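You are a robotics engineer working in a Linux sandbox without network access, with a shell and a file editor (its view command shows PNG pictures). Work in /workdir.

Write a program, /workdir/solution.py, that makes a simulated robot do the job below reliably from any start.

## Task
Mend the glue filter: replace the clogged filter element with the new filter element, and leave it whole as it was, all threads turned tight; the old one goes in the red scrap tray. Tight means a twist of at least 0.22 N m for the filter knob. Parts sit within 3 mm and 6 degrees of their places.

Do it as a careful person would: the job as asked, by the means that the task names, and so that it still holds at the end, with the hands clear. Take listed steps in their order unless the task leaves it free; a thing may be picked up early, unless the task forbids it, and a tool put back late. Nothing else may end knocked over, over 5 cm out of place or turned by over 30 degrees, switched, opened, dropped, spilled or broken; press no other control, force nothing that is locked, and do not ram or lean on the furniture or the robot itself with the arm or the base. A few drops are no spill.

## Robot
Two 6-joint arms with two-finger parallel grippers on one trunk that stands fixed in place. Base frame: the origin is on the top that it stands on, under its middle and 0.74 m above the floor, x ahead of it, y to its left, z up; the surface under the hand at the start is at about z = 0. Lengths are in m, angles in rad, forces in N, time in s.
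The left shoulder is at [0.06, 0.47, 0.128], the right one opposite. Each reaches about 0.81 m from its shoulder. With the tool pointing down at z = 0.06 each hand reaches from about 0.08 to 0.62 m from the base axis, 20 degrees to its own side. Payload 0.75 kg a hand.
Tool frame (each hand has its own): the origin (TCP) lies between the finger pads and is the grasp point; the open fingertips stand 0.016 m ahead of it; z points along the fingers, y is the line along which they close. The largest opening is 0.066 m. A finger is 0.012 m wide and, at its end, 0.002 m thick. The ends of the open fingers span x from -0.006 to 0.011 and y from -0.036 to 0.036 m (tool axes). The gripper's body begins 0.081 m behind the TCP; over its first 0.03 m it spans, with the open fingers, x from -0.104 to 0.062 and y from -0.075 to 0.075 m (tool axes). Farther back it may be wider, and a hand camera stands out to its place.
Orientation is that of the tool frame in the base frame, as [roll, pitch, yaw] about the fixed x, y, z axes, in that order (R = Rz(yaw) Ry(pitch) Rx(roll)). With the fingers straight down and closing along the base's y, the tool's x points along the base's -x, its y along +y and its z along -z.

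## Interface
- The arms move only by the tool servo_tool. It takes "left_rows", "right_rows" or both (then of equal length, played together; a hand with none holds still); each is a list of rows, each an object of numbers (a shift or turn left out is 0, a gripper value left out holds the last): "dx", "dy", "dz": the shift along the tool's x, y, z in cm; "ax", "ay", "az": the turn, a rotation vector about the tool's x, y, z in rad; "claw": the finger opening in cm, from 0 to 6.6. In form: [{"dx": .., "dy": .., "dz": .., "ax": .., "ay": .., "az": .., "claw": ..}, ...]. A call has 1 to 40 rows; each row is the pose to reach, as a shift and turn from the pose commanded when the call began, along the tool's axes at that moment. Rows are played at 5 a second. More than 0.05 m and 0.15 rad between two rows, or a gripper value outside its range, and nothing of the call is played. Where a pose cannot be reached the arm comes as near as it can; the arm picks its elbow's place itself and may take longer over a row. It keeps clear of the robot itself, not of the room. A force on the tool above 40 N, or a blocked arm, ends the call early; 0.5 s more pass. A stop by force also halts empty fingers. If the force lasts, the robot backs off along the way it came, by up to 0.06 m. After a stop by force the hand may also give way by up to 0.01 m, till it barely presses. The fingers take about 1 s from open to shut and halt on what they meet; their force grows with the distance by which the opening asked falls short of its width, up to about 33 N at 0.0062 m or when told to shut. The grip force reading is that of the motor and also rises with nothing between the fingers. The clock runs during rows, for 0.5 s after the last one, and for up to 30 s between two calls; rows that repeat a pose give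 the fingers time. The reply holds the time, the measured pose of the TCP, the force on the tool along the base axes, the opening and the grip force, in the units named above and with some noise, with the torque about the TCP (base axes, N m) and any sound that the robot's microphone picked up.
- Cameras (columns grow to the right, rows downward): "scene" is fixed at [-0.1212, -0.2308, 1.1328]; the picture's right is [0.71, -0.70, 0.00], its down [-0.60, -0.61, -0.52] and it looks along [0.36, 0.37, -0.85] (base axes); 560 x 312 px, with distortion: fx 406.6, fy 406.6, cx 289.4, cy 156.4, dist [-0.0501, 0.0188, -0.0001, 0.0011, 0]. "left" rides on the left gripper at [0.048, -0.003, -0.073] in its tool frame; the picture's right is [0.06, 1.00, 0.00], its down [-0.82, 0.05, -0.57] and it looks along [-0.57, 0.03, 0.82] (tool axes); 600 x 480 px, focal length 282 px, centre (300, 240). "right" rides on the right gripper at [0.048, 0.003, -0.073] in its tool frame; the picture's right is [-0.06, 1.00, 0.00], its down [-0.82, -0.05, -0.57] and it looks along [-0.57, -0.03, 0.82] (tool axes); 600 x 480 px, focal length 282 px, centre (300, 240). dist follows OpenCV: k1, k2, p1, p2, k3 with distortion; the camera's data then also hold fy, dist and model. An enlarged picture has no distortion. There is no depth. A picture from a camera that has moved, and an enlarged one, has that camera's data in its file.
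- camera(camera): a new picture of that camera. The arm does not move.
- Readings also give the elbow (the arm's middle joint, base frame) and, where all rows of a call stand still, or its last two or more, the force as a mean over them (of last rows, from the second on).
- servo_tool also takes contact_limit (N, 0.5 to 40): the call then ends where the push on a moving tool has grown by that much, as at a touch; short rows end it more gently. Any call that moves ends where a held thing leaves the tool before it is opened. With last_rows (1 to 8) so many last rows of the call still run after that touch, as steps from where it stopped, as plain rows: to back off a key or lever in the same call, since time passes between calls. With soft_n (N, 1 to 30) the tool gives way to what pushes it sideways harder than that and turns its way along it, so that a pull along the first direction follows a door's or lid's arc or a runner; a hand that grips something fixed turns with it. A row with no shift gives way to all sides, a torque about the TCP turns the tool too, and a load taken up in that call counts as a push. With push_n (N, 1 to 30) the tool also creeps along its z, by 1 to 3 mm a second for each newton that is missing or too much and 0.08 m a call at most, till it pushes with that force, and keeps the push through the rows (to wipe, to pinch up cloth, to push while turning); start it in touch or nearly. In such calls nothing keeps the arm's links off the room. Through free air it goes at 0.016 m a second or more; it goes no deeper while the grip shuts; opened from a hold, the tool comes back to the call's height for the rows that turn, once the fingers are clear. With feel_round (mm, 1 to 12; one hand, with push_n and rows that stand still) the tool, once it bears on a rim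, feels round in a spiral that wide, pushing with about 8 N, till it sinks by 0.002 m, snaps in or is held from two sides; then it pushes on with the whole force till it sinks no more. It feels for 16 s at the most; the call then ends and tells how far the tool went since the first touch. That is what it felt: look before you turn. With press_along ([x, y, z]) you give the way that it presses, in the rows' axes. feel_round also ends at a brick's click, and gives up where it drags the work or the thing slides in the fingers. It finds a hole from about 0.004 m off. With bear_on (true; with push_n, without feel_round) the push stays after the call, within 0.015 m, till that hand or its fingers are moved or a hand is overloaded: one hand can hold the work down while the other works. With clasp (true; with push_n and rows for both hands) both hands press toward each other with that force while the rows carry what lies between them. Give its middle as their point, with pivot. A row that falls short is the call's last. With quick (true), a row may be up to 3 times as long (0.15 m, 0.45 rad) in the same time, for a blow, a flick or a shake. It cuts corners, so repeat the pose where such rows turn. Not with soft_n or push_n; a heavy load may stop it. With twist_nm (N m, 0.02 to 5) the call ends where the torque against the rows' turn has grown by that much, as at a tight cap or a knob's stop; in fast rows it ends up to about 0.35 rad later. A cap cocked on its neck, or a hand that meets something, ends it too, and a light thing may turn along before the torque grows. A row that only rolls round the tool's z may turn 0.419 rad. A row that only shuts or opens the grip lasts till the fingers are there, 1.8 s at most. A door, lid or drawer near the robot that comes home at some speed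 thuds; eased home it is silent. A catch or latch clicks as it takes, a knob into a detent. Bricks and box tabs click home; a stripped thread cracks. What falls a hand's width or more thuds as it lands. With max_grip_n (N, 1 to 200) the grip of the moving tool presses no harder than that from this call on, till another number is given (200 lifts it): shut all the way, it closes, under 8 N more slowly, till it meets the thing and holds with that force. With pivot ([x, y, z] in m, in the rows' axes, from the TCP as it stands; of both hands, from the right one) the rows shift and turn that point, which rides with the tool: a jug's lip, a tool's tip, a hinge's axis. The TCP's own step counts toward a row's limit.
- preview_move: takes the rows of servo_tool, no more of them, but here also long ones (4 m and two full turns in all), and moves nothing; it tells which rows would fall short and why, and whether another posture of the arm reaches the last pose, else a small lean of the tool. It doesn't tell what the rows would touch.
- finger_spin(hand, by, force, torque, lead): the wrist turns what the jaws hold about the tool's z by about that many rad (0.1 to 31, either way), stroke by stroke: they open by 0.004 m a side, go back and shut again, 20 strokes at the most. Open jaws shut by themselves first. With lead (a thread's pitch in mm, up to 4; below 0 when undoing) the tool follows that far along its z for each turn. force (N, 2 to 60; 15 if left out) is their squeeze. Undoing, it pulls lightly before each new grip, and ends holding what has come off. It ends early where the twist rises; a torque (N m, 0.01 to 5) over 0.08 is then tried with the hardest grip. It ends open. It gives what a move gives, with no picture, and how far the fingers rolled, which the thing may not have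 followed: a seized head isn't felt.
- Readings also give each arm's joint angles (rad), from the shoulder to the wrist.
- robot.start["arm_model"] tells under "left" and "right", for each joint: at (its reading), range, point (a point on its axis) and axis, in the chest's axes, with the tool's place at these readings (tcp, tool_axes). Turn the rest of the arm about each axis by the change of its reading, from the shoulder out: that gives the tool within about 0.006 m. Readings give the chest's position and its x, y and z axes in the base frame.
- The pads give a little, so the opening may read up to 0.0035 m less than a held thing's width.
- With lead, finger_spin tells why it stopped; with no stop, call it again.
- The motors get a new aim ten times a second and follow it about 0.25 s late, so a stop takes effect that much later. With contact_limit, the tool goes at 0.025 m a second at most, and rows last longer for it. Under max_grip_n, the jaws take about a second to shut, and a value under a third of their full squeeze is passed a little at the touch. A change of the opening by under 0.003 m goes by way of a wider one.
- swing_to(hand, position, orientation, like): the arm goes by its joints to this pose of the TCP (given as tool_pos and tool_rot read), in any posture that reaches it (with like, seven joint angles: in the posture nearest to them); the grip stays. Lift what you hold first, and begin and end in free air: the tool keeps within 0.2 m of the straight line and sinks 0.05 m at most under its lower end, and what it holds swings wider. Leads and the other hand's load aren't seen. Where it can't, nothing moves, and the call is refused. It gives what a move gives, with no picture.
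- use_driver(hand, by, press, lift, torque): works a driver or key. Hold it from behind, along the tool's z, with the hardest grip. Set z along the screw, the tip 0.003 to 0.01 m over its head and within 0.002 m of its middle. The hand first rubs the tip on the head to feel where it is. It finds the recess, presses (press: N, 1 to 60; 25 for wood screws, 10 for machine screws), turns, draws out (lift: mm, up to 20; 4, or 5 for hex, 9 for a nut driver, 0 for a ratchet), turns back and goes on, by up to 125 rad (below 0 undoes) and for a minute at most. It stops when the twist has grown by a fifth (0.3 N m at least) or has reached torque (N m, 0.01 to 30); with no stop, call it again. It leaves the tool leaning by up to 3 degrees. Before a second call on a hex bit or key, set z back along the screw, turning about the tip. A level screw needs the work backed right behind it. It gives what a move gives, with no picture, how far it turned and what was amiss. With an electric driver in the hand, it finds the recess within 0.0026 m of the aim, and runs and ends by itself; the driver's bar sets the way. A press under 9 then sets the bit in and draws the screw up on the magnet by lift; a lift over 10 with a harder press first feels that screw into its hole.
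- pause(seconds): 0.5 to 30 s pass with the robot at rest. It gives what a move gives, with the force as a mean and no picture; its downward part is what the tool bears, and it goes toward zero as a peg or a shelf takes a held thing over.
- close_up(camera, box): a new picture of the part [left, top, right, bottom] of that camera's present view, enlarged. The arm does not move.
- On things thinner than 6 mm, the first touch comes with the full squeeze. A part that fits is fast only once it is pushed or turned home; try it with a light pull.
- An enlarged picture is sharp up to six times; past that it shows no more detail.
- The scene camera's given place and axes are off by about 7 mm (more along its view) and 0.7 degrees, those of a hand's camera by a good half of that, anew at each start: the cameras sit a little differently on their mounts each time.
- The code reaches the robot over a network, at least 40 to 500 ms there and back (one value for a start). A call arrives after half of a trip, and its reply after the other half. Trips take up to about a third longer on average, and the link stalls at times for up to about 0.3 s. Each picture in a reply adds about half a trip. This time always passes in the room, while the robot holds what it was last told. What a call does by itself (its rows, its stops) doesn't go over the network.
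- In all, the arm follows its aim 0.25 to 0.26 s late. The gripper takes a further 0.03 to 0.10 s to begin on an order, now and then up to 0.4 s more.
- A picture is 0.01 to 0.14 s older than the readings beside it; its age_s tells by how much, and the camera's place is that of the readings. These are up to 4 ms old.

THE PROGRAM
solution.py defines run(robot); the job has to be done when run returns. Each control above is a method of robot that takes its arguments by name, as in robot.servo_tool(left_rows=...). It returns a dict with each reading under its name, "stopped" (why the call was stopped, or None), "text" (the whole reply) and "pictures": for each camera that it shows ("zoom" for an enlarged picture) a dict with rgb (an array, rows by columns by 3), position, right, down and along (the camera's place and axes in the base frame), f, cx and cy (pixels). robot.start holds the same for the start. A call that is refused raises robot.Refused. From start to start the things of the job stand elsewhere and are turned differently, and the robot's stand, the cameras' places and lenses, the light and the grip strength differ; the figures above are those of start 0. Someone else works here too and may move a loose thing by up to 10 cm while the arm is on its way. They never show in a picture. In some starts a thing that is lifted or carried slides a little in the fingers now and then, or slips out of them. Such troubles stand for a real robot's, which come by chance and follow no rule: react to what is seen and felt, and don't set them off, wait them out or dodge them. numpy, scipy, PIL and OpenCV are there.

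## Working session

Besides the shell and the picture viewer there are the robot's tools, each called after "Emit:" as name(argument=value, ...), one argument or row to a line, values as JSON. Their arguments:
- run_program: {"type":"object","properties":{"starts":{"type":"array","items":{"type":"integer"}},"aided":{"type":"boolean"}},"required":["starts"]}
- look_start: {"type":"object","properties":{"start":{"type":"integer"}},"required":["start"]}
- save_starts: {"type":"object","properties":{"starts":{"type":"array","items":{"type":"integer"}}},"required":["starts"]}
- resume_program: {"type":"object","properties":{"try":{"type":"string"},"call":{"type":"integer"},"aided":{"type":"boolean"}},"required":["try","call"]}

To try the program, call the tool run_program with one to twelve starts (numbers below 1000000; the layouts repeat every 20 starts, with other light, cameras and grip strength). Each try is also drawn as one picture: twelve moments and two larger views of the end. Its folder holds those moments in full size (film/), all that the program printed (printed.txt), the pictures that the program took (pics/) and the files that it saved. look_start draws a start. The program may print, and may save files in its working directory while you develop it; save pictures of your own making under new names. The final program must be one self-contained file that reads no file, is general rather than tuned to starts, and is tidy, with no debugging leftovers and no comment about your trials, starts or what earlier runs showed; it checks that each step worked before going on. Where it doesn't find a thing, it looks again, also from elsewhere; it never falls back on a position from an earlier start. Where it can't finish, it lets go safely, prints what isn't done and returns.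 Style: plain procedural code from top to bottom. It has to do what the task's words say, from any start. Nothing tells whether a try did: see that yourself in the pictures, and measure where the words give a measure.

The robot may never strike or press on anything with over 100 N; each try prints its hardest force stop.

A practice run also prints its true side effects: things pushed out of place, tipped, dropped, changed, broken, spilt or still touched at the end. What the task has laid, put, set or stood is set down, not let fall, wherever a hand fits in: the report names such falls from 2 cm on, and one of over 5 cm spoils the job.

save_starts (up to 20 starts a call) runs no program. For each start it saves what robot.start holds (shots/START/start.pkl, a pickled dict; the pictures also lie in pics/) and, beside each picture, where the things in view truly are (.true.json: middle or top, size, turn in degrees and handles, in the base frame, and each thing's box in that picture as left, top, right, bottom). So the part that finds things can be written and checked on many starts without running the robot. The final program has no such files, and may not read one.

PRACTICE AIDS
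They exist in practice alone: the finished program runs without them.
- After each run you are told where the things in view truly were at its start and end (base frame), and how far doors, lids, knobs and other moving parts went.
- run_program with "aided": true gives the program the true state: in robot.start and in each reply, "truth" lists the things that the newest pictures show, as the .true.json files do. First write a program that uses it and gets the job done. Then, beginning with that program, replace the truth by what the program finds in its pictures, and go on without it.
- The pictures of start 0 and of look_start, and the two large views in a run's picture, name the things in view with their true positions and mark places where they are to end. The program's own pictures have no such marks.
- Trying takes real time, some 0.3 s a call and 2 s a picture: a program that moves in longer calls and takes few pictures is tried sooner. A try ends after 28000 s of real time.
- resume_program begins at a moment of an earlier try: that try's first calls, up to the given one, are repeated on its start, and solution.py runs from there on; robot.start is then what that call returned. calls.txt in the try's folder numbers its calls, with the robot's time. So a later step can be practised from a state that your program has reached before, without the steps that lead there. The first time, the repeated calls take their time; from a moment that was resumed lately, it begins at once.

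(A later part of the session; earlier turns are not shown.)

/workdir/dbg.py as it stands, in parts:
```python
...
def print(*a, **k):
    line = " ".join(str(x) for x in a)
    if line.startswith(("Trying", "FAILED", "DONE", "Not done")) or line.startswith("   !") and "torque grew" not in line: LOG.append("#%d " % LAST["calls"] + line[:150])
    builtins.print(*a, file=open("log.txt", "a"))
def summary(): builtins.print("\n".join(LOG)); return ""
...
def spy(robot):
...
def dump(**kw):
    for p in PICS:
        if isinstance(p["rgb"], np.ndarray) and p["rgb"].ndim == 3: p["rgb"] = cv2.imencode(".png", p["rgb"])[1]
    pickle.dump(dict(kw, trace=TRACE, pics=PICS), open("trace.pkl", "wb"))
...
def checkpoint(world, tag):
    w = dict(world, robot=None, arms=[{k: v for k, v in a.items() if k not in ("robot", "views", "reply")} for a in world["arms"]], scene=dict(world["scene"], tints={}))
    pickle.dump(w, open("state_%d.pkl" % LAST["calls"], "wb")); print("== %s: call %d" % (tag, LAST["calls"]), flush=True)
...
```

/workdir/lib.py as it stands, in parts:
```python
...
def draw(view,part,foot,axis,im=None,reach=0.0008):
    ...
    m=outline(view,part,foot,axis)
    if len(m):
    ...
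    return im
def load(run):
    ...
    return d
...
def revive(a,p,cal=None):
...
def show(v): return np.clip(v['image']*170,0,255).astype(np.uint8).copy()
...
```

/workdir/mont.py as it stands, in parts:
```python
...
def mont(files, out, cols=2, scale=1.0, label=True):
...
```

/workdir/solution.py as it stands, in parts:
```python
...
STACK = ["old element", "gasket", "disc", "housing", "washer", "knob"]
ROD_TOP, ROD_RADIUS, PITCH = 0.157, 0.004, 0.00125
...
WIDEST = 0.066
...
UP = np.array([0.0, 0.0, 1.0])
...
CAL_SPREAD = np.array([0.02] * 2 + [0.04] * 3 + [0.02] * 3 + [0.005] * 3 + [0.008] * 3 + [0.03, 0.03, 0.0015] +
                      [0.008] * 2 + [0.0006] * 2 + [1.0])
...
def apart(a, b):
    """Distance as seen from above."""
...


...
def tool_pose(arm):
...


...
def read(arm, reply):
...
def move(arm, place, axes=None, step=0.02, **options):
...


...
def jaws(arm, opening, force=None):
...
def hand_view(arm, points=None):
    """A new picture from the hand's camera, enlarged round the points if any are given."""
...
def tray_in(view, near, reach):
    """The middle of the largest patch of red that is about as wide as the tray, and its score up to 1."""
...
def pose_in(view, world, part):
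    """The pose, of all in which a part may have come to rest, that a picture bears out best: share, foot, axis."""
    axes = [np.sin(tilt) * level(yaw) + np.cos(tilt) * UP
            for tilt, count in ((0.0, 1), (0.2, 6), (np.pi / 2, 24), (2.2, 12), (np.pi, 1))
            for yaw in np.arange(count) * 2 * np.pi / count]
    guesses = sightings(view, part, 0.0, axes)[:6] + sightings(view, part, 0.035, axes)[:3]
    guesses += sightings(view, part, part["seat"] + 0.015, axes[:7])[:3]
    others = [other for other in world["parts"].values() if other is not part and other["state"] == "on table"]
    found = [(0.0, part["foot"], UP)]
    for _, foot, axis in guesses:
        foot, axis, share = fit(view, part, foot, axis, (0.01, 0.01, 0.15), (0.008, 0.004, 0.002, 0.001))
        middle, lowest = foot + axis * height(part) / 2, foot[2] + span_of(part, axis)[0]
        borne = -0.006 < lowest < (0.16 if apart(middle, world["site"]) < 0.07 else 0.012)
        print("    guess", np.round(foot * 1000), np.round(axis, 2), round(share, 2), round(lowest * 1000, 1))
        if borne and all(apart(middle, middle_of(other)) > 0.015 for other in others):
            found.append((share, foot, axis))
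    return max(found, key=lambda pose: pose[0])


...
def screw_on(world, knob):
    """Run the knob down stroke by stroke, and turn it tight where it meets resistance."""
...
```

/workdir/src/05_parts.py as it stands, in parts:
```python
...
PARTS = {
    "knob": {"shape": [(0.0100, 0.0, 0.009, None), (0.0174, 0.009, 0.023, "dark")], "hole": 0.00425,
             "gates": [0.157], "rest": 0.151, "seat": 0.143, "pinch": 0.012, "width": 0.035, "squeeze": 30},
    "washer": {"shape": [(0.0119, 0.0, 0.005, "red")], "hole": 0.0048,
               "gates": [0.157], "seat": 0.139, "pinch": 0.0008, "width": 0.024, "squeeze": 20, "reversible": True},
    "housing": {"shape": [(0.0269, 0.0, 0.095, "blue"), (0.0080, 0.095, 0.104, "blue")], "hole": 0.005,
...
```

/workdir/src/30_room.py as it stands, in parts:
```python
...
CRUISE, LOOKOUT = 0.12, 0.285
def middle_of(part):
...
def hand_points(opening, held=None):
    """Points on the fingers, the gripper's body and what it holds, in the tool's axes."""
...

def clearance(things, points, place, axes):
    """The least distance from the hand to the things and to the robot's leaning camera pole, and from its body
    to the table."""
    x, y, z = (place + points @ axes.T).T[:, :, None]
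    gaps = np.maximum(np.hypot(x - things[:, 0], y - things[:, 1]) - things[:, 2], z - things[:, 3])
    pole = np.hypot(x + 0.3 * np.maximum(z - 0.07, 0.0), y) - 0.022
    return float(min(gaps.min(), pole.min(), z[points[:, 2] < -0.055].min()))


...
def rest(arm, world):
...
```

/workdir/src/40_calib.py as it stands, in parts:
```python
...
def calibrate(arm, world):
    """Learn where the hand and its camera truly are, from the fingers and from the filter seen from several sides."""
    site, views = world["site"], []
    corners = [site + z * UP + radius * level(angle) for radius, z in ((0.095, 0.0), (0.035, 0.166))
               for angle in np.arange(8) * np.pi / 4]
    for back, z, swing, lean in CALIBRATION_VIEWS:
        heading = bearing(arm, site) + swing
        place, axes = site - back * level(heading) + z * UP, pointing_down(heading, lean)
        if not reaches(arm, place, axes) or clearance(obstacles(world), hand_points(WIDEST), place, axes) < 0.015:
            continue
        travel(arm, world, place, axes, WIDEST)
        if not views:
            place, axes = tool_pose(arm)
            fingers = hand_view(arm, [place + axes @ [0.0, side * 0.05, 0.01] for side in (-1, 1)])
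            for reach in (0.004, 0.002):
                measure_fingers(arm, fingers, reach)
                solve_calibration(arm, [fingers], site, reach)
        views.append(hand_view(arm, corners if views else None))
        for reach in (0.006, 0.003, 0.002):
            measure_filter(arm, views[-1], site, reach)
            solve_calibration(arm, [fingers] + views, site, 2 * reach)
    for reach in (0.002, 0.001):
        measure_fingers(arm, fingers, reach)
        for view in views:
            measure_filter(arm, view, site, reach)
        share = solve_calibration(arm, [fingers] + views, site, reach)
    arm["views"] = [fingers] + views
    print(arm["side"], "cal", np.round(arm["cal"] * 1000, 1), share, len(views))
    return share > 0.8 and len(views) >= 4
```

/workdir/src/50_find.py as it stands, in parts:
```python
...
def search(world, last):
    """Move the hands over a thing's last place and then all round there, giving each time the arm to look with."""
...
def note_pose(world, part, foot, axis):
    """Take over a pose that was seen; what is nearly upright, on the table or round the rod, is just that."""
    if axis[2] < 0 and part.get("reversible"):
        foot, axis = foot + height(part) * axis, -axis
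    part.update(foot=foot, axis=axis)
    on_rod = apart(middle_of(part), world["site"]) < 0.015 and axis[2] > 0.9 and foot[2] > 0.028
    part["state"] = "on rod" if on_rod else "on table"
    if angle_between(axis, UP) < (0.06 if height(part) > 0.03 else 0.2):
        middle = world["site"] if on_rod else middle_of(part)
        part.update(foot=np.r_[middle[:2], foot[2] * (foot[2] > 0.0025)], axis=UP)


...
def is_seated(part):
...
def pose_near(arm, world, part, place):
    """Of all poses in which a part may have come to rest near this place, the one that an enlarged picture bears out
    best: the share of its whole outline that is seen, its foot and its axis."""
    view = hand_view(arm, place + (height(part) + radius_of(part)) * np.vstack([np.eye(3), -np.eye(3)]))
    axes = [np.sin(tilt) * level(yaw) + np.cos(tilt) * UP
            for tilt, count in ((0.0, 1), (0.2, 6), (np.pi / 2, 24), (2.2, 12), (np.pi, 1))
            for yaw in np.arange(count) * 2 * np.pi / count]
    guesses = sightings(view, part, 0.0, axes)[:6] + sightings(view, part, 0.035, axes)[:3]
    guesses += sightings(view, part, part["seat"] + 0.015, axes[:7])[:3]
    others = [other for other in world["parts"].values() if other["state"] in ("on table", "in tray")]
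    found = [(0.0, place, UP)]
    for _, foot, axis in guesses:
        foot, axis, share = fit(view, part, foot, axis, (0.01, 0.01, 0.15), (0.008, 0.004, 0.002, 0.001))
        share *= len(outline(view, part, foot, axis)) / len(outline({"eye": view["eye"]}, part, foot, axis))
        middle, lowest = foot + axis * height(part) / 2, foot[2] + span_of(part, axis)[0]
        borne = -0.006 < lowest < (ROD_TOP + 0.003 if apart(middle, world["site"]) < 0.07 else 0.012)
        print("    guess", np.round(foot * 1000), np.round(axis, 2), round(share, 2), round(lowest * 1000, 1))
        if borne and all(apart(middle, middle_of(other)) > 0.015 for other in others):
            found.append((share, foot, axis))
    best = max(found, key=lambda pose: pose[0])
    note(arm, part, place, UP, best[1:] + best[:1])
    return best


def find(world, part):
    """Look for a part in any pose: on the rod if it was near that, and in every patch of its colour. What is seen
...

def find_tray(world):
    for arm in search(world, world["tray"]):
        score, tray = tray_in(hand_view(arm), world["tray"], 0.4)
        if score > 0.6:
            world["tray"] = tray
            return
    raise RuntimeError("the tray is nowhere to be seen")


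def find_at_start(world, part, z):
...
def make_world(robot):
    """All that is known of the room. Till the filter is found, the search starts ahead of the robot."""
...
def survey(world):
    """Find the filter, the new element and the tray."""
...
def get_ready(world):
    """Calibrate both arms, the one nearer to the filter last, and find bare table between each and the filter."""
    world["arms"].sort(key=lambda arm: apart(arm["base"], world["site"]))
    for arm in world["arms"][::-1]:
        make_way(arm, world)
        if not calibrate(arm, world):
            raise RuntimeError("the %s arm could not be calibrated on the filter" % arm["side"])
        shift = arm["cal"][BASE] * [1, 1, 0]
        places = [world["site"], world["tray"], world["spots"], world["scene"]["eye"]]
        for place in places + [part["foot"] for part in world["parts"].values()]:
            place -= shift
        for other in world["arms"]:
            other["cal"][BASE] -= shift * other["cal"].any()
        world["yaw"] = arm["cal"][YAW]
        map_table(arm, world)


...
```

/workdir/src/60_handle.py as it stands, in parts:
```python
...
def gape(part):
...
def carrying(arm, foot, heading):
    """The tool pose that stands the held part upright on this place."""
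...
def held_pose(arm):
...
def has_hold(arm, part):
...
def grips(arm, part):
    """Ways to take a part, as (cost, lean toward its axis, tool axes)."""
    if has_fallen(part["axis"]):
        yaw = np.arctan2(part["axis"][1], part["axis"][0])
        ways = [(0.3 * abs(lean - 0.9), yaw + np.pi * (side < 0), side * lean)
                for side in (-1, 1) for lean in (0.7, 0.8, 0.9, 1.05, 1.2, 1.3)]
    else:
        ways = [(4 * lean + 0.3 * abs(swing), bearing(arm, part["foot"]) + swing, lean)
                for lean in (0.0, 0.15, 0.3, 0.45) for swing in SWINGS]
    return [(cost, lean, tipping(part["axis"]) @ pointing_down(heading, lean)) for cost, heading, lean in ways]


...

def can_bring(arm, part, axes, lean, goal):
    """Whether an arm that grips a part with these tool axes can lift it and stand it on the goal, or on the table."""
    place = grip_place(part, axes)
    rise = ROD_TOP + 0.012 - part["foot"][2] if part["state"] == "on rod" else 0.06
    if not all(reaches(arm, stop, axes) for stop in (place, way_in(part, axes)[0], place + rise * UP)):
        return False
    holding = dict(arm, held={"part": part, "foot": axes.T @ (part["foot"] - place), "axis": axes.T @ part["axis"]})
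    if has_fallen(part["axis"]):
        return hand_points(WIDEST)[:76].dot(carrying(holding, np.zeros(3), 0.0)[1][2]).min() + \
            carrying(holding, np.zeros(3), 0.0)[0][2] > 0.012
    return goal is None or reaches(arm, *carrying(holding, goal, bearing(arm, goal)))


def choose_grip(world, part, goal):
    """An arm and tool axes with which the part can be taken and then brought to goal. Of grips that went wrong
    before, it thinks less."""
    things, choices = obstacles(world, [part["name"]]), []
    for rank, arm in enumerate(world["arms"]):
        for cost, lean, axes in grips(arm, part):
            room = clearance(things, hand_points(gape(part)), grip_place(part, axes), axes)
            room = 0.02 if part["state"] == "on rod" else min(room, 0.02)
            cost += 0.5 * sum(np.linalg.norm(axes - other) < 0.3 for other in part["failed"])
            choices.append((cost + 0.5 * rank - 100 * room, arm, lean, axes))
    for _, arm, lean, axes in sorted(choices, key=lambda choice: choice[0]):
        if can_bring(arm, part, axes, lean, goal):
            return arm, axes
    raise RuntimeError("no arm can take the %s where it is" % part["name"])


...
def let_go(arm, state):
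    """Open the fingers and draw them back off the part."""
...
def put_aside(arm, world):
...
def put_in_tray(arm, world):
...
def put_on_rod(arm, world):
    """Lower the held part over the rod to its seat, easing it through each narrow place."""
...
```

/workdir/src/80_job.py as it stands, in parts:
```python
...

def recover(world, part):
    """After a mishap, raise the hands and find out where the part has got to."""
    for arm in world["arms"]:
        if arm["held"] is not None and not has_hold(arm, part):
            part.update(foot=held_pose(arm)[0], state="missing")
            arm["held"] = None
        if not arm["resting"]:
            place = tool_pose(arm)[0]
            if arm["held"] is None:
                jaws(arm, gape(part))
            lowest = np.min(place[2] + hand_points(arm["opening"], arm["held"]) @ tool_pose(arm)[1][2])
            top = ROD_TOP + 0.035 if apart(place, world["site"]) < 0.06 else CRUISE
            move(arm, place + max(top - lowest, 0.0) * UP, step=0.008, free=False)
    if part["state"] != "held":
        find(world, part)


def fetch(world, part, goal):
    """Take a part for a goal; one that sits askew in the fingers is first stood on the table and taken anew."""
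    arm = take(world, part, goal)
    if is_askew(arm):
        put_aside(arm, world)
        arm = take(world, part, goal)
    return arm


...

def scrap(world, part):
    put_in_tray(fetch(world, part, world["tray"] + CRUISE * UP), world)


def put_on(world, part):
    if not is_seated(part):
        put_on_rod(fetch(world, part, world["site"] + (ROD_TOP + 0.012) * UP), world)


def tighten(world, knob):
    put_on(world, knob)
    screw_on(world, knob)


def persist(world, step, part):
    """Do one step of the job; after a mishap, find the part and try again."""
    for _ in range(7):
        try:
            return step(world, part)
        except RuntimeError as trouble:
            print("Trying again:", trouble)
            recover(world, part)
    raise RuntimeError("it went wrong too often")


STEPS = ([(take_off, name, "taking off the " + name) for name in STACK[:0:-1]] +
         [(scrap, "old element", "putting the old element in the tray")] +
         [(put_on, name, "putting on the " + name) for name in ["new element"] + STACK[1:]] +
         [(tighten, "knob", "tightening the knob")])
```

```bash
cd /workdir && python3 - <<'EOF'
def sub(f,a,b):
    s=open(f).read(); assert s.count(a)==1,(f,a,s.count(a)); open(f,'w').write(s.replace(a,b))
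s=open('src/80_job.py').read()
a=s.index('def scrap(')
s=s[:a]+'''def scrap(world, part):
    if part["state"] != "in tray":
        put_in_tray(fetch(world, part, world["tray"] + CRUISE * UP), world)


def put_on(world, part):
    if not is_seated(part):
        put_on_rod(fetch(world, part, world["site"] + (ROD_TOP + 0.012) * UP), world)


def tighten(world, knob):
    put_on(world, knob)
    screw_on(world, knob)


def check_scrap(world, part):
    """See that the old element is still in the tray, and put it back if it isn't."""
    scrap(world, part)
    arm = find_tray(world)
    share, foot, axis = pose_near(arm, world, part, middle_of(part))
    if share < 0.5:
        raise RuntimeError("the %s is not where it was put" % part["name"])
    note_pose(world, part, foot, axis)
    scrap(world, part)


STEPS = ([(take_off, name, "taking off the " + name) for name in STACK[:0:-1]] +
         [(scrap, "old element", "putting the old element in the tray")] +
         [(put_on, name, "putting on the " + name) for name in ["new element"] + STACK[1:]] +
         [(tighten, "knob", "tightening the knob"), (check_scrap, "old element", "a last look into the tray")])


def persist(world, step, part):
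    """Do one step of the job; after a mishap, find the part and try again."""
    for attempt in range(7):
        try:
            if attempt:
                recover(world, part)
            return step(world, part)
        except (RuntimeError, world["robot"].Refused) as trouble:
            print("Trouble:", trouble)
    raise RuntimeError("it went wrong too often with the " + part["name"])


def lay_down(arm, world):
    """Get rid of a held part: on a free place if there is one, or else on whatever is under it."""
    try:
        put_aside(arm, world)
    except (RuntimeError, world["robot"].Refused):
        if arm["held"] is not None:
            move(arm, tool_pose(arm)[0] - held_pose(arm)[0][2] * UP, step=0.005, free=False, contact_limit=8)
            let_go(arm, "on table")


def withdraw(world):
    """Leave both hands empty and out of the way."""
    for arm in world["arms"]:
        try:
            if arm["held"] is not None:
                lay_down(arm, world)
            if not arm["resting"]:
                rise_clear(arm, world)
                rest(arm, world)
        except (RuntimeError, world["robot"].Refused) as trouble:
            print("The %s arm stays where it is: %s" % (arm["side"], trouble))


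def run(robot):
    spy(robot)
    world, steps = make_world(robot), list(STEPS)
    try:
        survey(world)
        get_ready(world)
        checkpoint(world, "ready")
        while steps:
            step, name, _ = steps[0]
            persist(world, step, world["parts"][name])
            checkpoint(world, steps[0][2])
            steps.pop(0)
        print("The filter has its new element and is tight; the old one is in the tray.")
    except (RuntimeError, robot.Refused) as trouble:
        print("Stopped, as %s. Not done: %s." % (trouble, ", ".join(words for _, _, words in steps)))
    withdraw(world)
    wrap_up(world)
'''
a=s.index('def recover('); b=s.index('def fetch(')
s=s[:a]+'''def rise_clear(arm, world):
    """Raise a hand, with what it holds, straight up above the things round it."""
    place, axes = tool_pose(arm)
    lowest = np.min(place[2] + hand_points(arm["opening"], arm["held"]) @ axes[2])
    top = ROD_TOP + 0.035 if apart(place, world["site"]) < 0.06 else CRUISE
    if lowest < top:
        move(arm, place + (top - lowest) * UP, step=0.008, free=False)


def recover(world, part):
    """After a mishap, raise the hands and find out where the part has got to."""
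    for arm in world["arms"]:
        if arm["held"] is not None and not has_hold(arm, part):
            part.update(foot=held_pose(arm)[0], state="missing")
            arm["held"] = None
        if arm["held"] is None and arm["opening"] < gape(part) - 0.003:
            jaws(arm, gape(part))
        rise_clear(arm, world)
    if part["state"] != "held":
        find(world, part)


'''+s[b:]
open('src/80_job.py','w').write(s)
sub('src/50_find.py','''def find_tray(world):
    for arm in search(world, world["tray"]):
        score, tray = tray_in(hand_view(arm), world["tray"], 0.4)
        if score > 0.6:
            world["tray"] = tray
            return
''','''def find_tray(world):
    """Look for the tray; gives the arm that sees it."""
    for arm in search(world, world["tray"]):
        score, tray = tray_in(hand_view(arm), world["tray"], 0.4)
        print("  find tray", score, tray)
        if score > 0.6:
            world["tray"] = tray
            return arm
''')
sub('src/50_find.py','''    part["state"] = "on rod" if on_rod else "on table"
''','''    scrapped = part["name"] == "old element" and apart(middle_of(part), world["tray"]) < 0.055
    part["state"] = "on rod" if on_rod else "in tray" if scrapped else "on table"
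''')
sub('src/50_find.py','''    others = [other for other in world["parts"].values() if other["state"] in ("on table", "in tray")]
''','''    others = [other for other in world["parts"].values() if other is not part and other["state"] == "on table"]
''')
sub('src/50_find.py','''        if not calibrate(arm, world):
''','''        if not calibrate(arm, world) and not calibrate(arm, world):
''')
sub('src/40_calib.py','''    site, views = world["site"], []
''','''    site, views, arm["cal"] = world["site"], [], np.zeros(len(CAL_SPREAD))
''')
sub('src/60_handle.py','''            choices.append((cost + 0.5 * rank - 100 * room, arm, lean, axes))
    for _, arm, lean, axes in sorted(choices, key=lambda choice: choice[0]):
        if can_bring(arm, part, axes, lean, goal):''','''            if room > -0.012:
                choices.append((cost + 0.5 * rank - 100 * room, arm, axes))
    for _, arm, axes in sorted(choices, key=lambda choice: choice[0]):
        if can_bring(arm, part, axes, goal):''')
sub('src/60_handle.py','for cost, lean, axes in grips(arm, part):','for cost, axes in grips(arm, part):')
sub('src/60_handle.py','as (cost, lean toward its axis, tool axes)','as (cost, tool axes)')
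sub('src/60_handle.py','return [(cost, lean, tipping','return [(cost, tipping')
sub('src/60_handle.py','def can_bring(arm, part, axes, lean, goal):','def can_bring(arm, part, axes, goal):')
sub('src/60_handle.py','''        return hand_points(WIDEST)[:76].dot(carrying(holding, np.zeros(3), 0.0)[1][2]).min() + \\
            carrying(holding, np.zeros(3), 0.0)[0][2] > 0.012
''','''        return body_height(hand_points(WIDEST), *carrying(holding, np.zeros(3), 0.0)) > 0.012
''')
sub('src/30_room.py','''def clearance(things''','''def body_height(points, place, axes):
    """How far the gripper's body is above the table."""
    return float(place[2] + np.min(points[points[:, 2] < -0.055] @ axes[2]))


def clearance(things''')
sub('src/30_room.py','''min(gaps.min(), pole.min(), z[points[:, 2] < -0.055].min()))''','''min(gaps.min(), pole.min(), body_height(points, place, axes)))''')
sub('dbg.py','("Trying", "FAILED", "DONE", "Not done")','("Trouble", "FAILED", "DONE", "Stopped", "The ")')
open('dbg.py','a').write('''def wrap_up(world):
    dump(site=world["site"], arms={a["side"]: {k: v for k, v in a.items() if k not in ("robot", "views", "reply")} for a in world["arms"]}); summary()
''')
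EOF
./build.sh && wc -l solution.py
```

```text
1698 solution.py
```

Emit:
run_program(
  starts=[25,30,35,40,45,50,28,31,32,33],
  aided=true,
)

```text
start 25: the program ran to its end; ended at 857 s after 448 calls; force stops 0; side effects: none; picture: runs/032_start25/film.png
truly, at the start (base frame, m): new filter element middle [0.218, 0.114, 0.03], turned 170.0 degrees; filter housing middle [0.102, 0.03, 0.087], turned 90.0 degrees; filter knob middle [0.102, 0.03, 0.155], turned 90.0 degrees; red scrap tray top [0.002, -0.25, 0.004], turned 90.0 degrees; red scrap tray middle [0.002, -0.25, 0.018], turned 90.0 degrees
truly, at the end (base frame, m): filter housing middle [0.102, 0.029, 0.087], turned 87.0 degrees; fibre washer middle [0.102, 0.03, 0.141], turned 76.0 degrees; filter knob middle [0.102, 0.03, 0.155], turned -120.0 degrees; clogged filter element middle [0.001, -0.238, 0.034], turned 111.0 degrees; red scrap tray top [0.002, -0.25, 0.004], turned 90.0 degrees; red scrap tray middle [0.002, -0.25, 0.018], turned 90.0 degrees
#446 The filter has its new element and is tight; the old one is in the tray.

start 30: the program ran to its end; ended at 822 s after 401 calls; force stops 0; side effects: none; picture: runs/032_start30/film.png
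truly, at the start (base frame, m): new filter element middle [0.054, -0.165, 0.03], turned -135.0 degrees; filter housing middle [0.148, 0.02, 0.087], turned -90.0 degrees; filter knob middle [0.148, 0.02, 0.155], turned -90.0 degrees; red scrap tray top [0.248, 0.3, 0.004], turned -90.0 degrees; red scrap tray middle [0.248, 0.3, 0.018], turned -90.0 degrees; leaflet middle [0.398, -0.048, 0.133], turned -97.0 degrees
truly, at the end (base frame, m): filter housing middle [0.149, 0.02, 0.087], turned -90.0 degrees; filter knob middle [0.148, 0.02, 0.155], turned 152.0 degrees; clogged filter element middle [0.247, 0.296, 0.034], turned -53.0 degrees; red scrap tray top [0.248, 0.3, 0.004], turned -90.0 degrees; red scrap tray middle [0.248, 0.3, 0.018], turned -90.0 degrees
#400 The filter has its new element and is tight; the old one is in the tray.

start 35: the program ran to its end; ended at 829 s after 402 calls; force stops 0; side effects: none; picture: runs/032_start35/film.png
truly, at the start (base frame, m): new filter element middle [0.292, -0.32, 0.03], turned -49.0 degrees; filter housing middle [0.148, 0.02, 0.087], turned -90.0 degrees; filter knob middle [0.148, 0.02, 0.155], turned -90.0 degrees; red scrap tray top [0.248, 0.3, 0.004], turned -90.0 degrees; leaflet middle [0.48, 0.144, 0.133], turned -105.0 degrees; red scrap tray middle [0.248, 0.3, 0.018], turned -90.0 degrees
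truly, at the end (base frame, m): filter housing middle [0.149, 0.02, 0.087], turned -91.0 degrees; filter knob middle [0.148, 0.02, 0.155], turned 113.0 degrees; clogged filter element middle [0.25, 0.297, 0.034], turned -54.0 degrees; red scrap tray top [0.248, 0.3, 0.004], turned -90.0 degrees; red scrap tray middle [0.248, 0.3, 0.018], turned -90.0 degrees; leaflet middle [0.48, 0.144, 0.133], turned -105.0 degrees
#401 The filter has its new element and is tight; the old one is in the tray.

start 40: the program ran to its end; ended at 852 s after 398 calls; force stops 0; side effects: none; picture: runs/032_start40/film.png
truly, at the start (base frame, m): new filter element middle [0.262, 0.026, 0.03], turned -3.0 degrees; filter housing middle [0.148, 0.02, 0.087], turned -90.0 degrees; filter knob middle [0.148, 0.02, 0.155], turned -90.0 degrees; red scrap tray top [0.248, 0.3, 0.004], turned -90.0 degrees; red scrap tray middle [0.248, 0.3, 0.018], turned -90.0 degrees
truly, at the end (base frame, m): filter housing middle [0.148, 0.019, 0.087], turned -90.0 degrees; filter knob middle [0.148, 0.02, 0.155], turned 138.0 degrees; clogged filter element middle [0.247, 0.298, 0.034], turned -54.0 degrees; red scrap tray top [0.248, 0.3, 0.004], turned -90.0 degrees; red scrap tray middle [0.248, 0.3, 0.018], turned -90.0 degrees
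#397 The filter has its new element and is tight; the old one is in the tray.

start 45: the program ran to its end; ended at 932 s after 455 calls; force stops 0; side effects: none; picture: runs/032_start45/film.png
truly, at the start (base frame, m): new filter element middle [0.218, 0.114, 0.03], turned 170.0 degrees; filter housing middle [0.102, 0.03, 0.087], turned 90.0 degrees; filter knob middle [0.102, 0.03, 0.155], turned 90.0 degrees; red scrap tray top [0.002, -0.25, 0.004], turned 90.0 degrees; red scrap tray middle [0.002, -0.25, 0.018], turned 90.0 degrees
truly, at the end (base frame, m): filter housing middle [0.102, 0.03, 0.087], turned 90.0 degrees; fibre washer middle [0.102, 0.03, 0.141], turned 90.0 degrees; filter knob middle [0.084, 0.209, 0.012], turned -50.0 degrees; clogged filter element middle [0.001, -0.24, 0.034], turned 110.0 degrees; red scrap tray top [0.002, -0.25, 0.004], turned 90.0 degrees; red scrap tray middle [0.002, -0.25, 0.018], turned 90.0 degrees; leaflet middle [-0.223, 0.127, 0.133], turned 73.0 degrees
#165    ! left 313.6 stopped in row 7 (left hand): the force on the tool changed by as much as was asked; the commanded pose now lies on the row's line, as
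#369 Trouble: the right arm has no smooth way to where it is needed
#404 Trouble: the right arm has no smooth way to where it is needed
#455 Trouble: the right arm has no smooth way to where it is needed
#455 Trouble: the right arm has no smooth way to where it is needed
#455 Trouble: the right arm has no smooth way to where it is needed
#455 Trouble: the right arm has no smooth way to where it is needed
#455 Trouble: the right arm has no smooth way to where it is needed
#455 Stopped, as it went wrong too often with the knob. Not done: putting on the knob, tightening the knob, a last look into the tray.
#455 The right arm stays where it is: the right arm has no smooth way to where it is needed

start 50: the program ran to its end; ended at 855 s after 404 calls; force stops 0; side effects: none; picture: runs/032_start50/film.png
truly, at the start (base frame, m): new filter element middle [0.054, -0.165, 0.03], turned -135.0 degrees; filter housing middle [0.148, 0.02, 0.087], turned -90.0 degrees; filter knob middle [0.148, 0.02, 0.155], turned -90.0 degrees; red scrap tray top [0.248, 0.3, 0.004], turned -90.0 degrees; red scrap tray middle [0.248, 0.3, 0.018], turned -90.0 degrees; leaflet middle [0.398, -0.048, 0.133], turned -97.0 degrees
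truly, at the end (base frame, m): filter housing middle [0.148, 0.02, 0.087], turned -91.0 degrees; filter knob middle [0.148, 0.02, 0.155], turned 122.0 degrees; clogged filter element middle [0.248, 0.297, 0.034], turned -53.0 degrees; red scrap tray top [0.248, 0.3, 0.004], turned -90.0 degrees; red scrap tray middle [0.248, 0.3, 0.018], turned -90.0 degrees
#138    ! left 320.0 stopped in row 8 (left hand): the force on the tool changed by as much as was asked; the commanded pose now lies on the row's line, as
#403 The filter has its new element and is tight; the old one is in the tray.

start 28: the program ran to its end; ended at 931 s after 420 calls; force stops 0; side effects: none; picture: runs/032_start28/film.png
truly, at the start (base frame, m): new filter element middle [0.239, -0.012, 0.03], turned -77.0 degrees; filter housing middle [0.148, 0.02, 0.087], turned -90.0 degrees; filter knob middle [0.148, 0.02, 0.155], turned -90.0 degrees; red scrap tray top [0.248, 0.3, 0.004], turned -90.0 degrees; red scrap tray middle [0.248, 0.3, 0.018], turned -90.0 degrees; leaflet middle [0.477, 0.133, 0.133], turned -98.0 degrees
truly, at the end (base frame, m): filter housing middle [0.149, 0.021, 0.087], turned -90.0 degrees; filter knob middle [0.148, 0.02, 0.155], turned 136.0 degrees; clogged filter element middle [0.247, 0.297, 0.034], turned -54.0 degrees; red scrap tray top [0.248, 0.3, 0.004], turned -90.0 degrees; red scrap tray middle [0.248, 0.3, 0.018], turned -90.0 degrees; leaflet middle [0.477, 0.133, 0.133], turned -98.0 degrees
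#185 Trouble: the new element is not where it was
#419 The filter has its new element and is tight; the old one is in the tray.

start 31: the program ran to its end; ended at 895 s after 393 calls; force stops 0; side effects: none; picture: runs/032_start31/film.png
truly, at the start (base frame, m): new filter element middle [0.209, -0.196, 0.03], turned -21.0 degrees; filter housing middle [0.148, 0.02, 0.087], turned -90.0 degrees; filter knob middle [0.148, 0.02, 0.155], turned -90.0 degrees; red scrap tray top [0.248, 0.3, 0.004], turned -90.0 degrees; red scrap tray middle [0.248, 0.3, 0.018], turned -90.0 degrees; leaflet middle [0.501, -0.07, 0.133], turned -91.0 degrees
truly, at the end (base frame, m): filter housing middle [0.148, 0.02, 0.087], turned -90.0 degrees; filter knob middle [0.148, 0.02, 0.155], turned 92.0 degrees; clogged filter element middle [0.248, 0.297, 0.034], turned -52.0 degrees; red scrap tray top [0.248, 0.3, 0.004], turned -90.0 degrees; red scrap tray middle [0.248, 0.3, 0.018], turned -90.0 degrees
#392 The filter has its new element and is tight; the old one is in the tray.

start 32: the program ran to its end; ended at 834 s after 399 calls; force stops 0; side effects: none; picture: runs/032_start32/film.png
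truly, at the start (base frame, m): new filter element middle [0.098, -0.131, 0.03], turned 96.0 degrees; filter housing middle [0.148, 0.02, 0.087], turned -90.0 degrees; filter knob middle [0.148, 0.02, 0.155], turned -90.0 degrees; red scrap tray top [0.248, 0.3, 0.004], turned -90.0 degrees; red scrap tray middle [0.248, 0.3, 0.018], turned -90.0 degrees; leaflet middle [0.44, -0.019, 0.133], turned -94.0 degrees
truly, at the end (base frame, m): filter housing middle [0.148, 0.02, 0.087], turned 180.0 degrees; filter knob middle [0.148, 0.02, 0.155], turned 120.0 degrees; clogged filter element middle [0.246, 0.288, 0.034], turned -50.0 degrees; red scrap tray top [0.248, 0.3, 0.004], turned -90.0 degrees; red scrap tray middle [0.248, 0.3, 0.018], turned -90.0 degrees
#174    ! left 392.2 stopped in row 7 (left hand): the force on the tool changed by as much as was asked; the commanded pose now lies on the row's line, as
#253    ! left 552.0 stopped in row 14 (left hand): the held thing left the tool; the commanded pose is now the measured one []
#254 Trouble: the left arm did not get through (stopped in row 14 (left hand): the held thing left the tool; the commanded pose is now the measured one)
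#398 The filter has its new element and is tight; the old one is in the tray.

start 33: the program ran to its end; ended at 769 s after 387 calls; force stops 0; side effects: none; picture: runs/032_start33/film.png
truly, at the start (base frame, m): new filter element middle [0.245, 0.086, 0.03], turned 99.0 degrees; filter housing middle [0.148, 0.02, 0.087], turned -90.0 degrees; fibre washer middle [0.148, 0.02, 0.141], turned -90.0 degrees; filter knob middle [0.148, 0.02, 0.155], turned -90.0 degrees; red scrap tray top [0.248, 0.3, 0.004], turned -90.0 degrees; red scrap tray middle [0.248, 0.3, 0.018], turned -90.0 degrees
truly, at the end (base frame, m): filter housing middle [0.149, 0.02, 0.087], turned -90.0 degrees; fibre washer middle [0.148, 0.02, 0.141], turned -92.0 degrees; filter knob middle [0.148, 0.02, 0.155], turned 154.0 degrees; clogged filter element middle [0.246, 0.298, 0.034], turned -53.0 degrees; red scrap tray top [0.248, 0.3, 0.004], turned -90.0 degrees; red scrap tray middle [0.248, 0.3, 0.018], turned -90.0 degrees
#386 The filter has its new element and is tight; the old one is in the tray.
```

```bash
cd /workdir; grep -n -B8 -A40 "left the tool" runs/032_start32/log.txt | grep -v guess | cut -c1-200 | head -60; echo; grep -n -B6 -A4 "smooth" runs/032_start45/log.txt | grep -v guess | cut -c1-200 | head -50
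```

```text
185-  see #248 housing on table foot [256.8 139.4   0.1] moved [0.  0.7 0.1] tilt [ 0. -0.] share 0.64 TRUE [0.248, 0.14, 0.052] foot [0.0, 0.104] tilt 0
186-   hover left t 539.6 miss [-0.4  1.  83.8] deg [0.2 0.1 0. ] F [-1.5, 3.1, -2.2]
187-   down left t 545.1 miss [-0.   0.3  0.1] deg [ 0.2  0.1 -0.1] F [-1.2, -0.7, -1.5]
188-   settled left t 545.1 miss [-0.   0.3  0.1] deg [ 0.2  0.1 -0.1] F [-1.2, -0.7, -1.5]
189-grip left t 546.6 p [258.3 137.3  54. ] tilt [-0.05  0.18] w 52.6 g 32.8 F [0.3, 0.2, 0.6] M [0.0, -0.05, 0.0] 
190-  see #251 housing held foot [256.6 140.    0.4] moved [-0.2  0.6  0.4] tilt [-0.1 -0.1] share 0.59 TRUE [0.248, 0.14, 0.052] foot [0.0, 0.104] tilt 0
191-  hold [ 3.  -0.1 53.6] [ 0.2 -0. ]
192-lifted left t 548.6 p [258.5 137.4  66.8] tilt [-0.05  0.44] w 52.6 g 33.2 F [0.6, -1.4, -2.4] M [0.01, 0.0, 0.03] 
193:   ! left 552.0 stopped in row 14 (left hand): the held thing left the tool; the commanded pose is now the measured one []
194:Trouble: the left arm did not get through (stopped in row 14 (left hand): the held thing left the tool; the commanded pose is now the measured one)
207-  see #259 housing missing foot [228.7 102.8   2. ] moved [ -7.    0.6 -50. ] tilt [-0.5  0.9] share 0.62 TRUE [0.22, 0.105, 0.052] foot [0.0, 0.104] tilt 0
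217-  see #260 housing missing foot [ 461.8 -146.3   25.4] moved [100.3  -5.4 -26.6] tilt [-56.9  -6.8] share 0.12 TRUE [0.22, 0.105, 0.052] foot [0.0, 0.104] tilt 0
230-  see #262 housing missing foot [227.5 104.6   2.6] moved [ -0.7   1.  -51.4] tilt [ 0.1 -0. ] share 0.67 TRUE [0.22, 0.105, 0.052] foot [0.0, 0.104] tilt 0
231-  see #264 housing on table foot [228.3 104.8   0.2] moved [ 0.7  0.2 -2.4] tilt [0.1 0.1] share 0.65 TRUE [0.22, 0.105, 0.052] foot [0.0, 0.104] tilt 0
232-   hover left t 582.0 miss [-0.7  0.3 86.2] deg [ 0.  -0.1  0.4] F [-0.3, 0.7, -1.3]
233-   down left t 587.5 miss [ 0.2 -0.2  0.6] deg [ 0.1 -0.1  0.1] F [1.3, -2.5, -0.5]
234-   settled left t 587.5 miss [ 0.2 -0.2  0.6] deg [ 0.1 -0.1  0.1] F [1.3, -2.5, -0.5]

418-  see #366 knob missing foot [-383.8 -159.2   16. ] moved [-2.9 20.4  4.5] tilt [ 30.5 -48.5] share 0.44 TRUE [0.084, 0.209, 0.012] foot [0.0, 0.023] tilt 0
419-  see #368 knob missing foot [ 84.5 205.5  19. ] moved [0. 0. 0.] tilt [0. 0.] share 0.00 TRUE [0.084, 0.209, 0.012] foot [0.0, 0.023] tilt 0
420:Trouble: the right arm has no smooth way to where it is needed
--
622-  see #401 knob missing foot [ 226.  -584.8   22.2] moved [ 79.1 -20.8  10.7] tilt [ 0.6 12.2] share 0.44 TRUE [0.084, 0.209, 0.012] foot [0.0, 0.023] tilt 0
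623-  see #404 knob missing foot [ 226.1 -582.4   10.9] moved [0. 0. 0.] tilt [0. 0.] share 0.00 TRUE [0.084, 0.209, 0.012] foot [0.0, 0.023] tilt 0
624:Trouble: the right arm has no smooth way to where it is needed
--
875-  see #455 knob missing foot [-372.7 -200.    10.3] moved [  0.5 -23.8  -5.4] tilt [-51.5  -0.3] share 0.47 TRUE [0.084, 0.209, 0.012] foot [0.0, 0.023] tilt 0
876:Trouble: the right arm has no smooth way to where it is needed
877:Trouble: the right arm has no smooth way to where it is needed
878:Trouble: the right arm has no smooth way to where it is needed
879:Trouble: the right arm has no smooth way to where it is needed
880:Trouble: the right arm has no smooth way to where it is needed
881-Stopped, as it went wrong too often with the knob. Not done: putting on the knob, tightening the knob, a last look into the tray.
882:The right arm stays where it is: the right arm has no smooth way to where it is needed
```

```bash
cd /workdir && grep -v guess runs/032_start45/log.txt | grep -n -i "knob\|==" | tail -60 | cut -c1-170 | head -45
```

```text
238:  see #343 knob missing foot [ 332.5 -613.4   11.5] moved [0. 0. 0.] tilt [0. 0.] share 0.00 TRUE [0.084, 0.209, 0.012] foot [0.0, 0.023] tilt 0
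239:  see #346 knob missing foot [ 71.8 213.4  30.3] moved [-4.3  1.5 18.8] tilt [ 42.9 -22.7] share 0.57 TRUE [0.084, 0.209, 0.012] foot [0.0, 0.023] tilt 0
240:  see #347 knob missing foot [ 127.5 -554.6    5.4] moved [  13.7 -126.1   -6.1] tilt [-2.   7.6] share 0.44 TRUE [0.084, 0.209, 0.012] foot [0.0, 0.023] tilt 0
241:  see #348 knob missing foot [ 127.  -427.7   17.5] moved [-12.6 152.5   6. ] tilt [57.1  1.1] share 0.40 TRUE [0.084, 0.209, 0.012] foot [0.0, 0.023] tilt 0
242:  see #349 knob missing foot [ 127.  -422.6   19.6] moved [-176.2  145.8    8.1] tilt [57.1  0.8] share 0.35 TRUE [0.084, 0.209, 0.012] foot [0.0, 0.023] tilt 0
243:  see #351 knob missing foot [ 80.4 208.9  24.1] moved [0. 0. 0.] tilt [0. 0.] share 0.00 TRUE [0.084, 0.209, 0.012] foot [0.0, 0.023] tilt 0
244:  see #354 knob missing foot [ 127.1 -553.1   16.8] moved [0. 0. 0.] tilt [0. 0.] share 0.00 TRUE [0.084, 0.209, 0.012] foot [0.0, 0.023] tilt 0
245:  see #356 knob missing foot [ 138.5 -427.5   18.5] moved [0. 0. 0.] tilt [0. 0.] share 0.00 TRUE [0.084, 0.209, 0.012] foot [0.0, 0.023] tilt 0
246:  see #358 knob missing foot [ 138.5 -422.5   20.6] moved [0. 0. 0.] tilt [0. 0.] share 0.00 TRUE [0.084, 0.209, 0.012] foot [0.0, 0.023] tilt 0
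247:  see #363 knob missing foot [ 91.6 207.8  27.8] moved [18.  -4.6 16.3] tilt [-35.4 -11.3] share 0.49 TRUE [0.084, 0.209, 0.012] foot [0.0, 0.023] tilt 0
248:  see #364 knob missing foot [-119.3  209.1   15.7] moved [ 10.1 -14.1   4.2] tilt [-46.   34.1] share 0.31 TRUE [0.084, 0.209, 0.012] foot [0.0, 0.023] tilt 0
249:  see #365 knob missing foot [-385.6 -160.5   19.2] moved [-151.3  -89.2    7.7] tilt [ 34.8 -45. ] share 0.40 TRUE [0.084, 0.209, 0.012] foot [0.0, 0.023] tilt 0
250:  see #366 knob missing foot [-383.8 -159.2   16. ] moved [-2.9 20.4  4.5] tilt [ 30.5 -48.5] share 0.44 TRUE [0.084, 0.209, 0.012] foot [0.0, 0.023] tilt 0
251:  see #368 knob missing foot [ 84.5 205.5  19. ] moved [0. 0. 0.] tilt [0. 0.] share 0.00 TRUE [0.084, 0.209, 0.012] foot [0.0, 0.023] tilt 0
253:  see #372 knob missing foot [19.6 17.9 30.4] moved [-17.9  -2.   18.9] tilt [47.7 -3.2] share 0.41 TRUE [0.084, 0.209, 0.012] foot [0.0, 0.023] tilt 0
254:  see #373 knob missing foot [-143.5  235.    25.6] moved [-8.5  6.6 14.1] tilt [ 25.6 -37.2] share 0.48 TRUE [0.084, 0.209, 0.012] foot [0.0, 0.023] tilt 0
255:  see #374 knob missing foot [ 194.5 -585.8   20.8] moved [-18.1   8.2   9.3] tilt [ 51.3 -24.1] share 0.13 TRUE [0.084, 0.209, 0.012] foot [0.0, 0.023] tilt 0
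256:  see #376 knob missing foot [-121.4  247.9   30.4] moved [17.  20.4 11.8] tilt [-18.  -53.3] share 0.37 TRUE [0.084, 0.209, 0.012] foot [0.0, 0.023] tilt 0
257:  see #378 knob missing foot [-13.    5.7  39.3] moved [-42.1 -11.5  15.2] tilt [-16.4  40.7] share 0.44 TRUE [0.084, 0.209, 0.012] foot [0.0, 0.023] tilt 0
258:  see #381 knob missing foot [-35.1   5.4  25.7] moved [ 6.8 14.1 14.2] tilt [-37.7 -41.1] share 0.29 TRUE [0.084, 0.209, 0.012] foot [0.0, 0.023] tilt 0
259:  see #382 knob missing foot [ 187.2 -591.7   11.5] moved [0. 0. 0.] tilt [0. 0.] share 0.00 TRUE [0.084, 0.209, 0.012] foot [0.0, 0.023] tilt 0
260:  see #383 knob missing foot [ 272.  -581.     1.1] moved [-59.   32.9 -10.4] tilt [ -0.5 -21.1] share 0.33 TRUE [0.084, 0.209, 0.012] foot [0.0, 0.023] tilt 0
261:  see #386 knob missing foot [ 94.8 203.9  29.8] moved [14.1  0.2 18.3] tilt [-41.1   8.6] share 0.54 TRUE [0.084, 0.209, 0.012] foot [0.0, 0.023] tilt 0
262:  see #387 knob missing foot [ 127.6 -555.3    5.2] moved [-10.7 -67.4  -6.3] tilt [-1.   6.1] share 0.47 TRUE [0.084, 0.209, 0.012] foot [0.0, 0.023] tilt 0
263:  see #388 knob missing foot [ 154.6 -546.1    8.7] moved [ 11.7 -33.1  -2.8] tilt [-1.6  5.2] share 0.30 TRUE [0.084, 0.209, 0.012] foot [0.0, 0.023] tilt 0
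264:  see #389 knob missing foot [ 233.1 -549.5    7.8] moved [-77.   16.6  -3.7] tilt [0.2 5.5] share 0.25 TRUE [0.084, 0.209, 0.012] foot [0.0, 0.023] tilt 0
265:  see #391 knob missing foot [ 91.1 209.4  23. ] moved [4.6 3.8 1. ] tilt [-32.5 -24.7] share 0.48 TRUE [0.084, 0.209, 0.012] foot [0.0, 0.023] tilt 0
266:  see #394 knob missing foot [ 127.4 -554.1   16.6] moved [0. 0. 0.] tilt [0. 0.] share 0.00 TRUE [0.084, 0.209, 0.012] foot [0.0, 0.023] tilt 0
267:  see #398 knob missing foot [-119.1  208.9   15.1] moved [  9.5 -14.3   3.6] tilt [-46.2  33.8] share 0.36 TRUE [0.084, 0.209, 0.012] foot [0.0, 0.023] tilt 0
268:  see #399 knob missing foot [-365.1 -186.5   14.7] moved [-131.5 -115.2    3.2] tilt [-33.2  46.6] share 0.42 TRUE [0.084, 0.209, 0.012] foot [0.0, 0.023] tilt 0
269:  see #400 knob missing foot [-381.  -157.5   27.7] moved [-1.6 22.2 16.2] tilt [ 23.9 -38.9] share 0.43 TRUE [0.084, 0.209, 0.012] foot [0.0, 0.023] tilt 0
270:  see #401 knob missing foot [ 226.  -584.8   22.2] moved [ 79.1 -20.8  10.7] tilt [ 0.6 12.2] share 0.44 TRUE [0.084, 0.209, 0.012] foot [0.0, 0.023] tilt 0
271:  see #404 knob missing foot [ 226.1 -582.4   10.9] moved [0. 0. 0.] tilt [0. 0.] share 0.00 TRUE [0.084, 0.209, 0.012] foot [0.0, 0.023] tilt 0
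273:  see #408 knob missing foot [20.6  6.3 18.2] moved [-17.1 -13.4   6.7] tilt [55.4 14.5] share 0.42 TRUE [0.084, 0.209, 0.012] foot [0.0, 0.023] tilt 0
274:  see #409 knob missing foot [-144.5  235.3   23.2] moved [-9.7  6.7 11.7] tilt [ 24.3 -37.8] share 0.48 TRUE [0.084, 0.209, 0.012] foot [0.0, 0.023] tilt 0
275:  see #410 knob missing foot [ 134.5 -613.8    4.8] moved [-81.3 -18.5  -6.7] tilt [ -0.4 -19.8] share 0.44 TRUE [0.084, 0.209, 0.012] foot [0.0, 0.023] tilt 0
276:  see #411 knob missing foot [ 192.8 -585.9   20.4] moved [53.3 59.7  8.9] tilt [ 47.  -31.3] share 0.15 TRUE [0.084, 0.209, 0.012] foot [0.0, 0.023] tilt 0
277:  see #413 knob missing foot [-121.7  245.9   33.9] moved [17.9 18.1 17.8] tilt [-17. -44.] share 0.43 TRUE [0.084, 0.209, 0.012] foot [0.0, 0.023] tilt 0
278:  see #416 knob missing foot [ 134.4 -617.7   15.6] moved [0. 0. 0.] tilt [0. 0.] share 0.00 TRUE [0.084, 0.209, 0.012] foot [0.0, 0.023] tilt 0
279:  see #419 knob missing foot [-11.3   6.4  38.1] moved [-43.1  -2.9  19.5] tilt [-11.9  44.2] share 0.56 TRUE [0.084, 0.209, 0.012] foot [0.0, 0.023] tilt 0
280:  see #422 knob missing foot [ 70.6 204.9  26.7] moved [-8.6  0.5 15.2] tilt [38.2 -4.3] share 0.51 TRUE [0.084, 0.209, 0.012] foot [0.0, 0.023] tilt 0
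281:  see #423 knob missing foot [-9.1 -6.  28.6] moved [-43.9 -36.1  17.1] tilt [19.3 43.2] share 0.37 TRUE [0.084, 0.209, 0.012] foot [0.0, 0.023] tilt 0
282:  see #424 knob missing foot [-34.9   5.2  24.5] moved [ 6.6 13.9 13. ] tilt [-38.2 -41.2] share 0.33 TRUE [0.084, 0.209, 0.012] foot [0.0, 0.023] tilt 0
283:  see #425 knob missing foot [ 196.9 -602.    11.5] moved [0. 0. 0.] tilt [0. 0.] share 0.00 TRUE [0.084, 0.209, 0.012] foot [0.0, 0.023] tilt 0
284:  see #427 knob missing foot [ 78.3 204.   18.2] moved [0. 0. 0.] tilt [0. 0.] share 0.00 TRUE [0.084, 0.209, 0.012] foot [0.0, 0.023] tilt 0
```

```bash
cd /workdir && grep -v guess runs/032_start45/log.txt | grep  -i "knob\|==" | grep -v missing| cut -c1-170 | head -40; grep -v guess runs/032_start45/log.txt | sed -n 226,237p | cut -c1-170; cat > t_pic.py <<'EOF'
from lib import *
import builtins, sys; print=builtins.print
d=load(sys.argv[1]); arms={s:dict(a) for s,a in d['arms'].items()}
t0,t1=float(sys.argv[2]),float(sys.argv[3]); ims=[]
for p in d['pics']:
    if t0<=p['t']<=t1:
        v=revive(arms[p['side']],p); im=show(v)
        if 'found' in p and p['found'][2]>0: im=draw(v,dict(PARTS[p['part']],name=p['part']),*p['found'][:2])
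        cv2.putText(im,"%.0f %s #%s"%(p['t'],p['side'],p.get('call','')),(5,20),0,0.7,(255,255,0),2); ims.append(im)
n=int(sys.argv[4]) if len(sys.argv)>4 else 9
mont(ims[:n],'v/a.png',3,0.7); print(len(ims))
EOF
grep -n "^33[0-9] \|^34[0-6] " runs/032_start45/calls.txt
```

```text
== ready: call 44
  see #46 knob on rod foot [ 97.6  24.7 142.2] moved [-0.  -0.4 -0.8] tilt [0. 0.] share 0.47 TRUE [0.102, 0.03, 0.155] foot [0.143, 0.166] tilt 0
  see #133 knob held foot [ 98.1  26.2 152.5] moved [ 0.4  1.  -1.7] tilt [-1.  -0.8] share 0.66 TRUE [0.102, 0.029, 0.167] foot [0.155, 0.178] tilt 0
  see #137 knob held foot [ 84.9 172.3 119.1] moved [-1.5 -0.8 -0.1] tilt [0.3 1.1] share 0.78 TRUE [0.087, 0.178, 0.133] foot [0.121, 0.144] tilt 1
  see #142 knob on table foot [ 82.1 203.   -3.4] moved [-0.1 -0.7 -3.4] tilt [-0.2 -0.1] share 0.49 TRUE [0.084, 0.209, 0.012] foot [0.0, 0.023] tilt 0
== taking off the knob: call 142
== taking off the washer: call 155
== taking off the housing: call 169
== taking off the disc: call 183
== taking off the gasket: call 197
== putting the old element in the tray: call 211
== putting on the new element: call 236
== putting on the gasket: call 258
== putting on the disc: call 277
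  stock knob 0.65 [ 84. 206.  -0.] 3.2
== putting on the housing: call 308
  stock knob 0.55 [ 83. 205.   0.] 1.3
== putting on the washer: call 327
Stopped, as it went wrong too often with the knob. Not done: putting on the knob, tightening the knob, a last look into the tray.
  see #323 washer held foot [ 97.5  24.4 153.3] moved [-0.1 -0.4 -0.3] tilt [0.3 1.2] share 1.00 TRUE [0.102, 0.029, 0.157] foot [0.154, 0.16] tilt 3
  hold [ 2.9 -0.8 18.5] [4.  0.2]
   seat left t 643.5 miss [-0.7  0.5 -0. ] deg [-0.1 -0.1 -0. ] F [0.8, 1.0, -0.8]
  see #327 washer on rod foot [ 97.1  25.9 139. ] moved [-0.6  0.7 -9. ] tilt [-0.   0.1] share 1.00 TRUE [0.102, 0.03, 0.141] foot [0.138, 0.144] tilt 1
== putting on the washer: call 327
  see #332 knob missing foot [-144.2  235.6   24. ] moved [-9.2  6.9 12.5] tilt [ 24.1 -38.2] share 0.48 TRUE [0.084, 0.209, 0.012] foot [0.0, 0.023] tilt 0
  see #333 knob missing foot [19.7 14.7 25.5] moved [39.7 52.4 14. ] tilt [50.  -4.8] share 0.48 TRUE [0.084, 0.209, 0.012] foot [0.0, 0.023] tilt 0
  see #334 knob missing foot [ 216.1 -576.3    0.4] moved [ 69.4   8.2 -11.1] tilt [ -0.2 -21.4] share 0.35 TRUE [0.084, 0.209, 0.012] foot [0.0, 0.023] tilt 0
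  see #335 knob missing foot [ 119.4 -399.7   22.8] moved [-146.7  207.7   11.3] tilt [ 40.1 -40.9] share 0.27 TRUE [0.084, 0.209, 0.012] foot [0.0, 0.023] tilt 0
  see #337 knob missing foot [-121.9  244.5   31.8] moved [17.4 16.5 14.9] tilt [-16.7 -42.3] share 0.38 TRUE [0.084, 0.209, 0.012] foot [0.0, 0.023] tilt 0
  see #339 knob missing foot [-7.5  8.3 39.4] moved [-37.3  -5.4  19.4] tilt [-0.5 46.5] share 0.57 TRUE [0.084, 0.209, 0.012] foot [0.0, 0.023] tilt 0
  see #342 knob missing foot [-32.7   7.9  28.9] moved [ 9.6 16.7 17.4] tilt [-37.5 -41.6] share 0.26 TRUE [0.084, 0.209, 0.012] foot [0.0, 0.023] tilt 0
330:330 654.4 s servo_tool
331:331 654.4 s camera
332:332 654.5 s close_up
333:333 656.1 s close_up
334:334 658.2 s close_up
335:335 659.5 s close_up
336:336 665.4 s servo_tool
337:337 665.5 s close_up
338:338 670.4 s servo_tool
339:339 670.5 s close_up
340:340 675.5 s servo_tool
341:341 675.6 s camera
342:342 675.7 s close_up
343:343 677.0 s close_up
344:344 680.4 s servo_tool
345:345 680.5 s camera
346:346 680.6 s close_up
```

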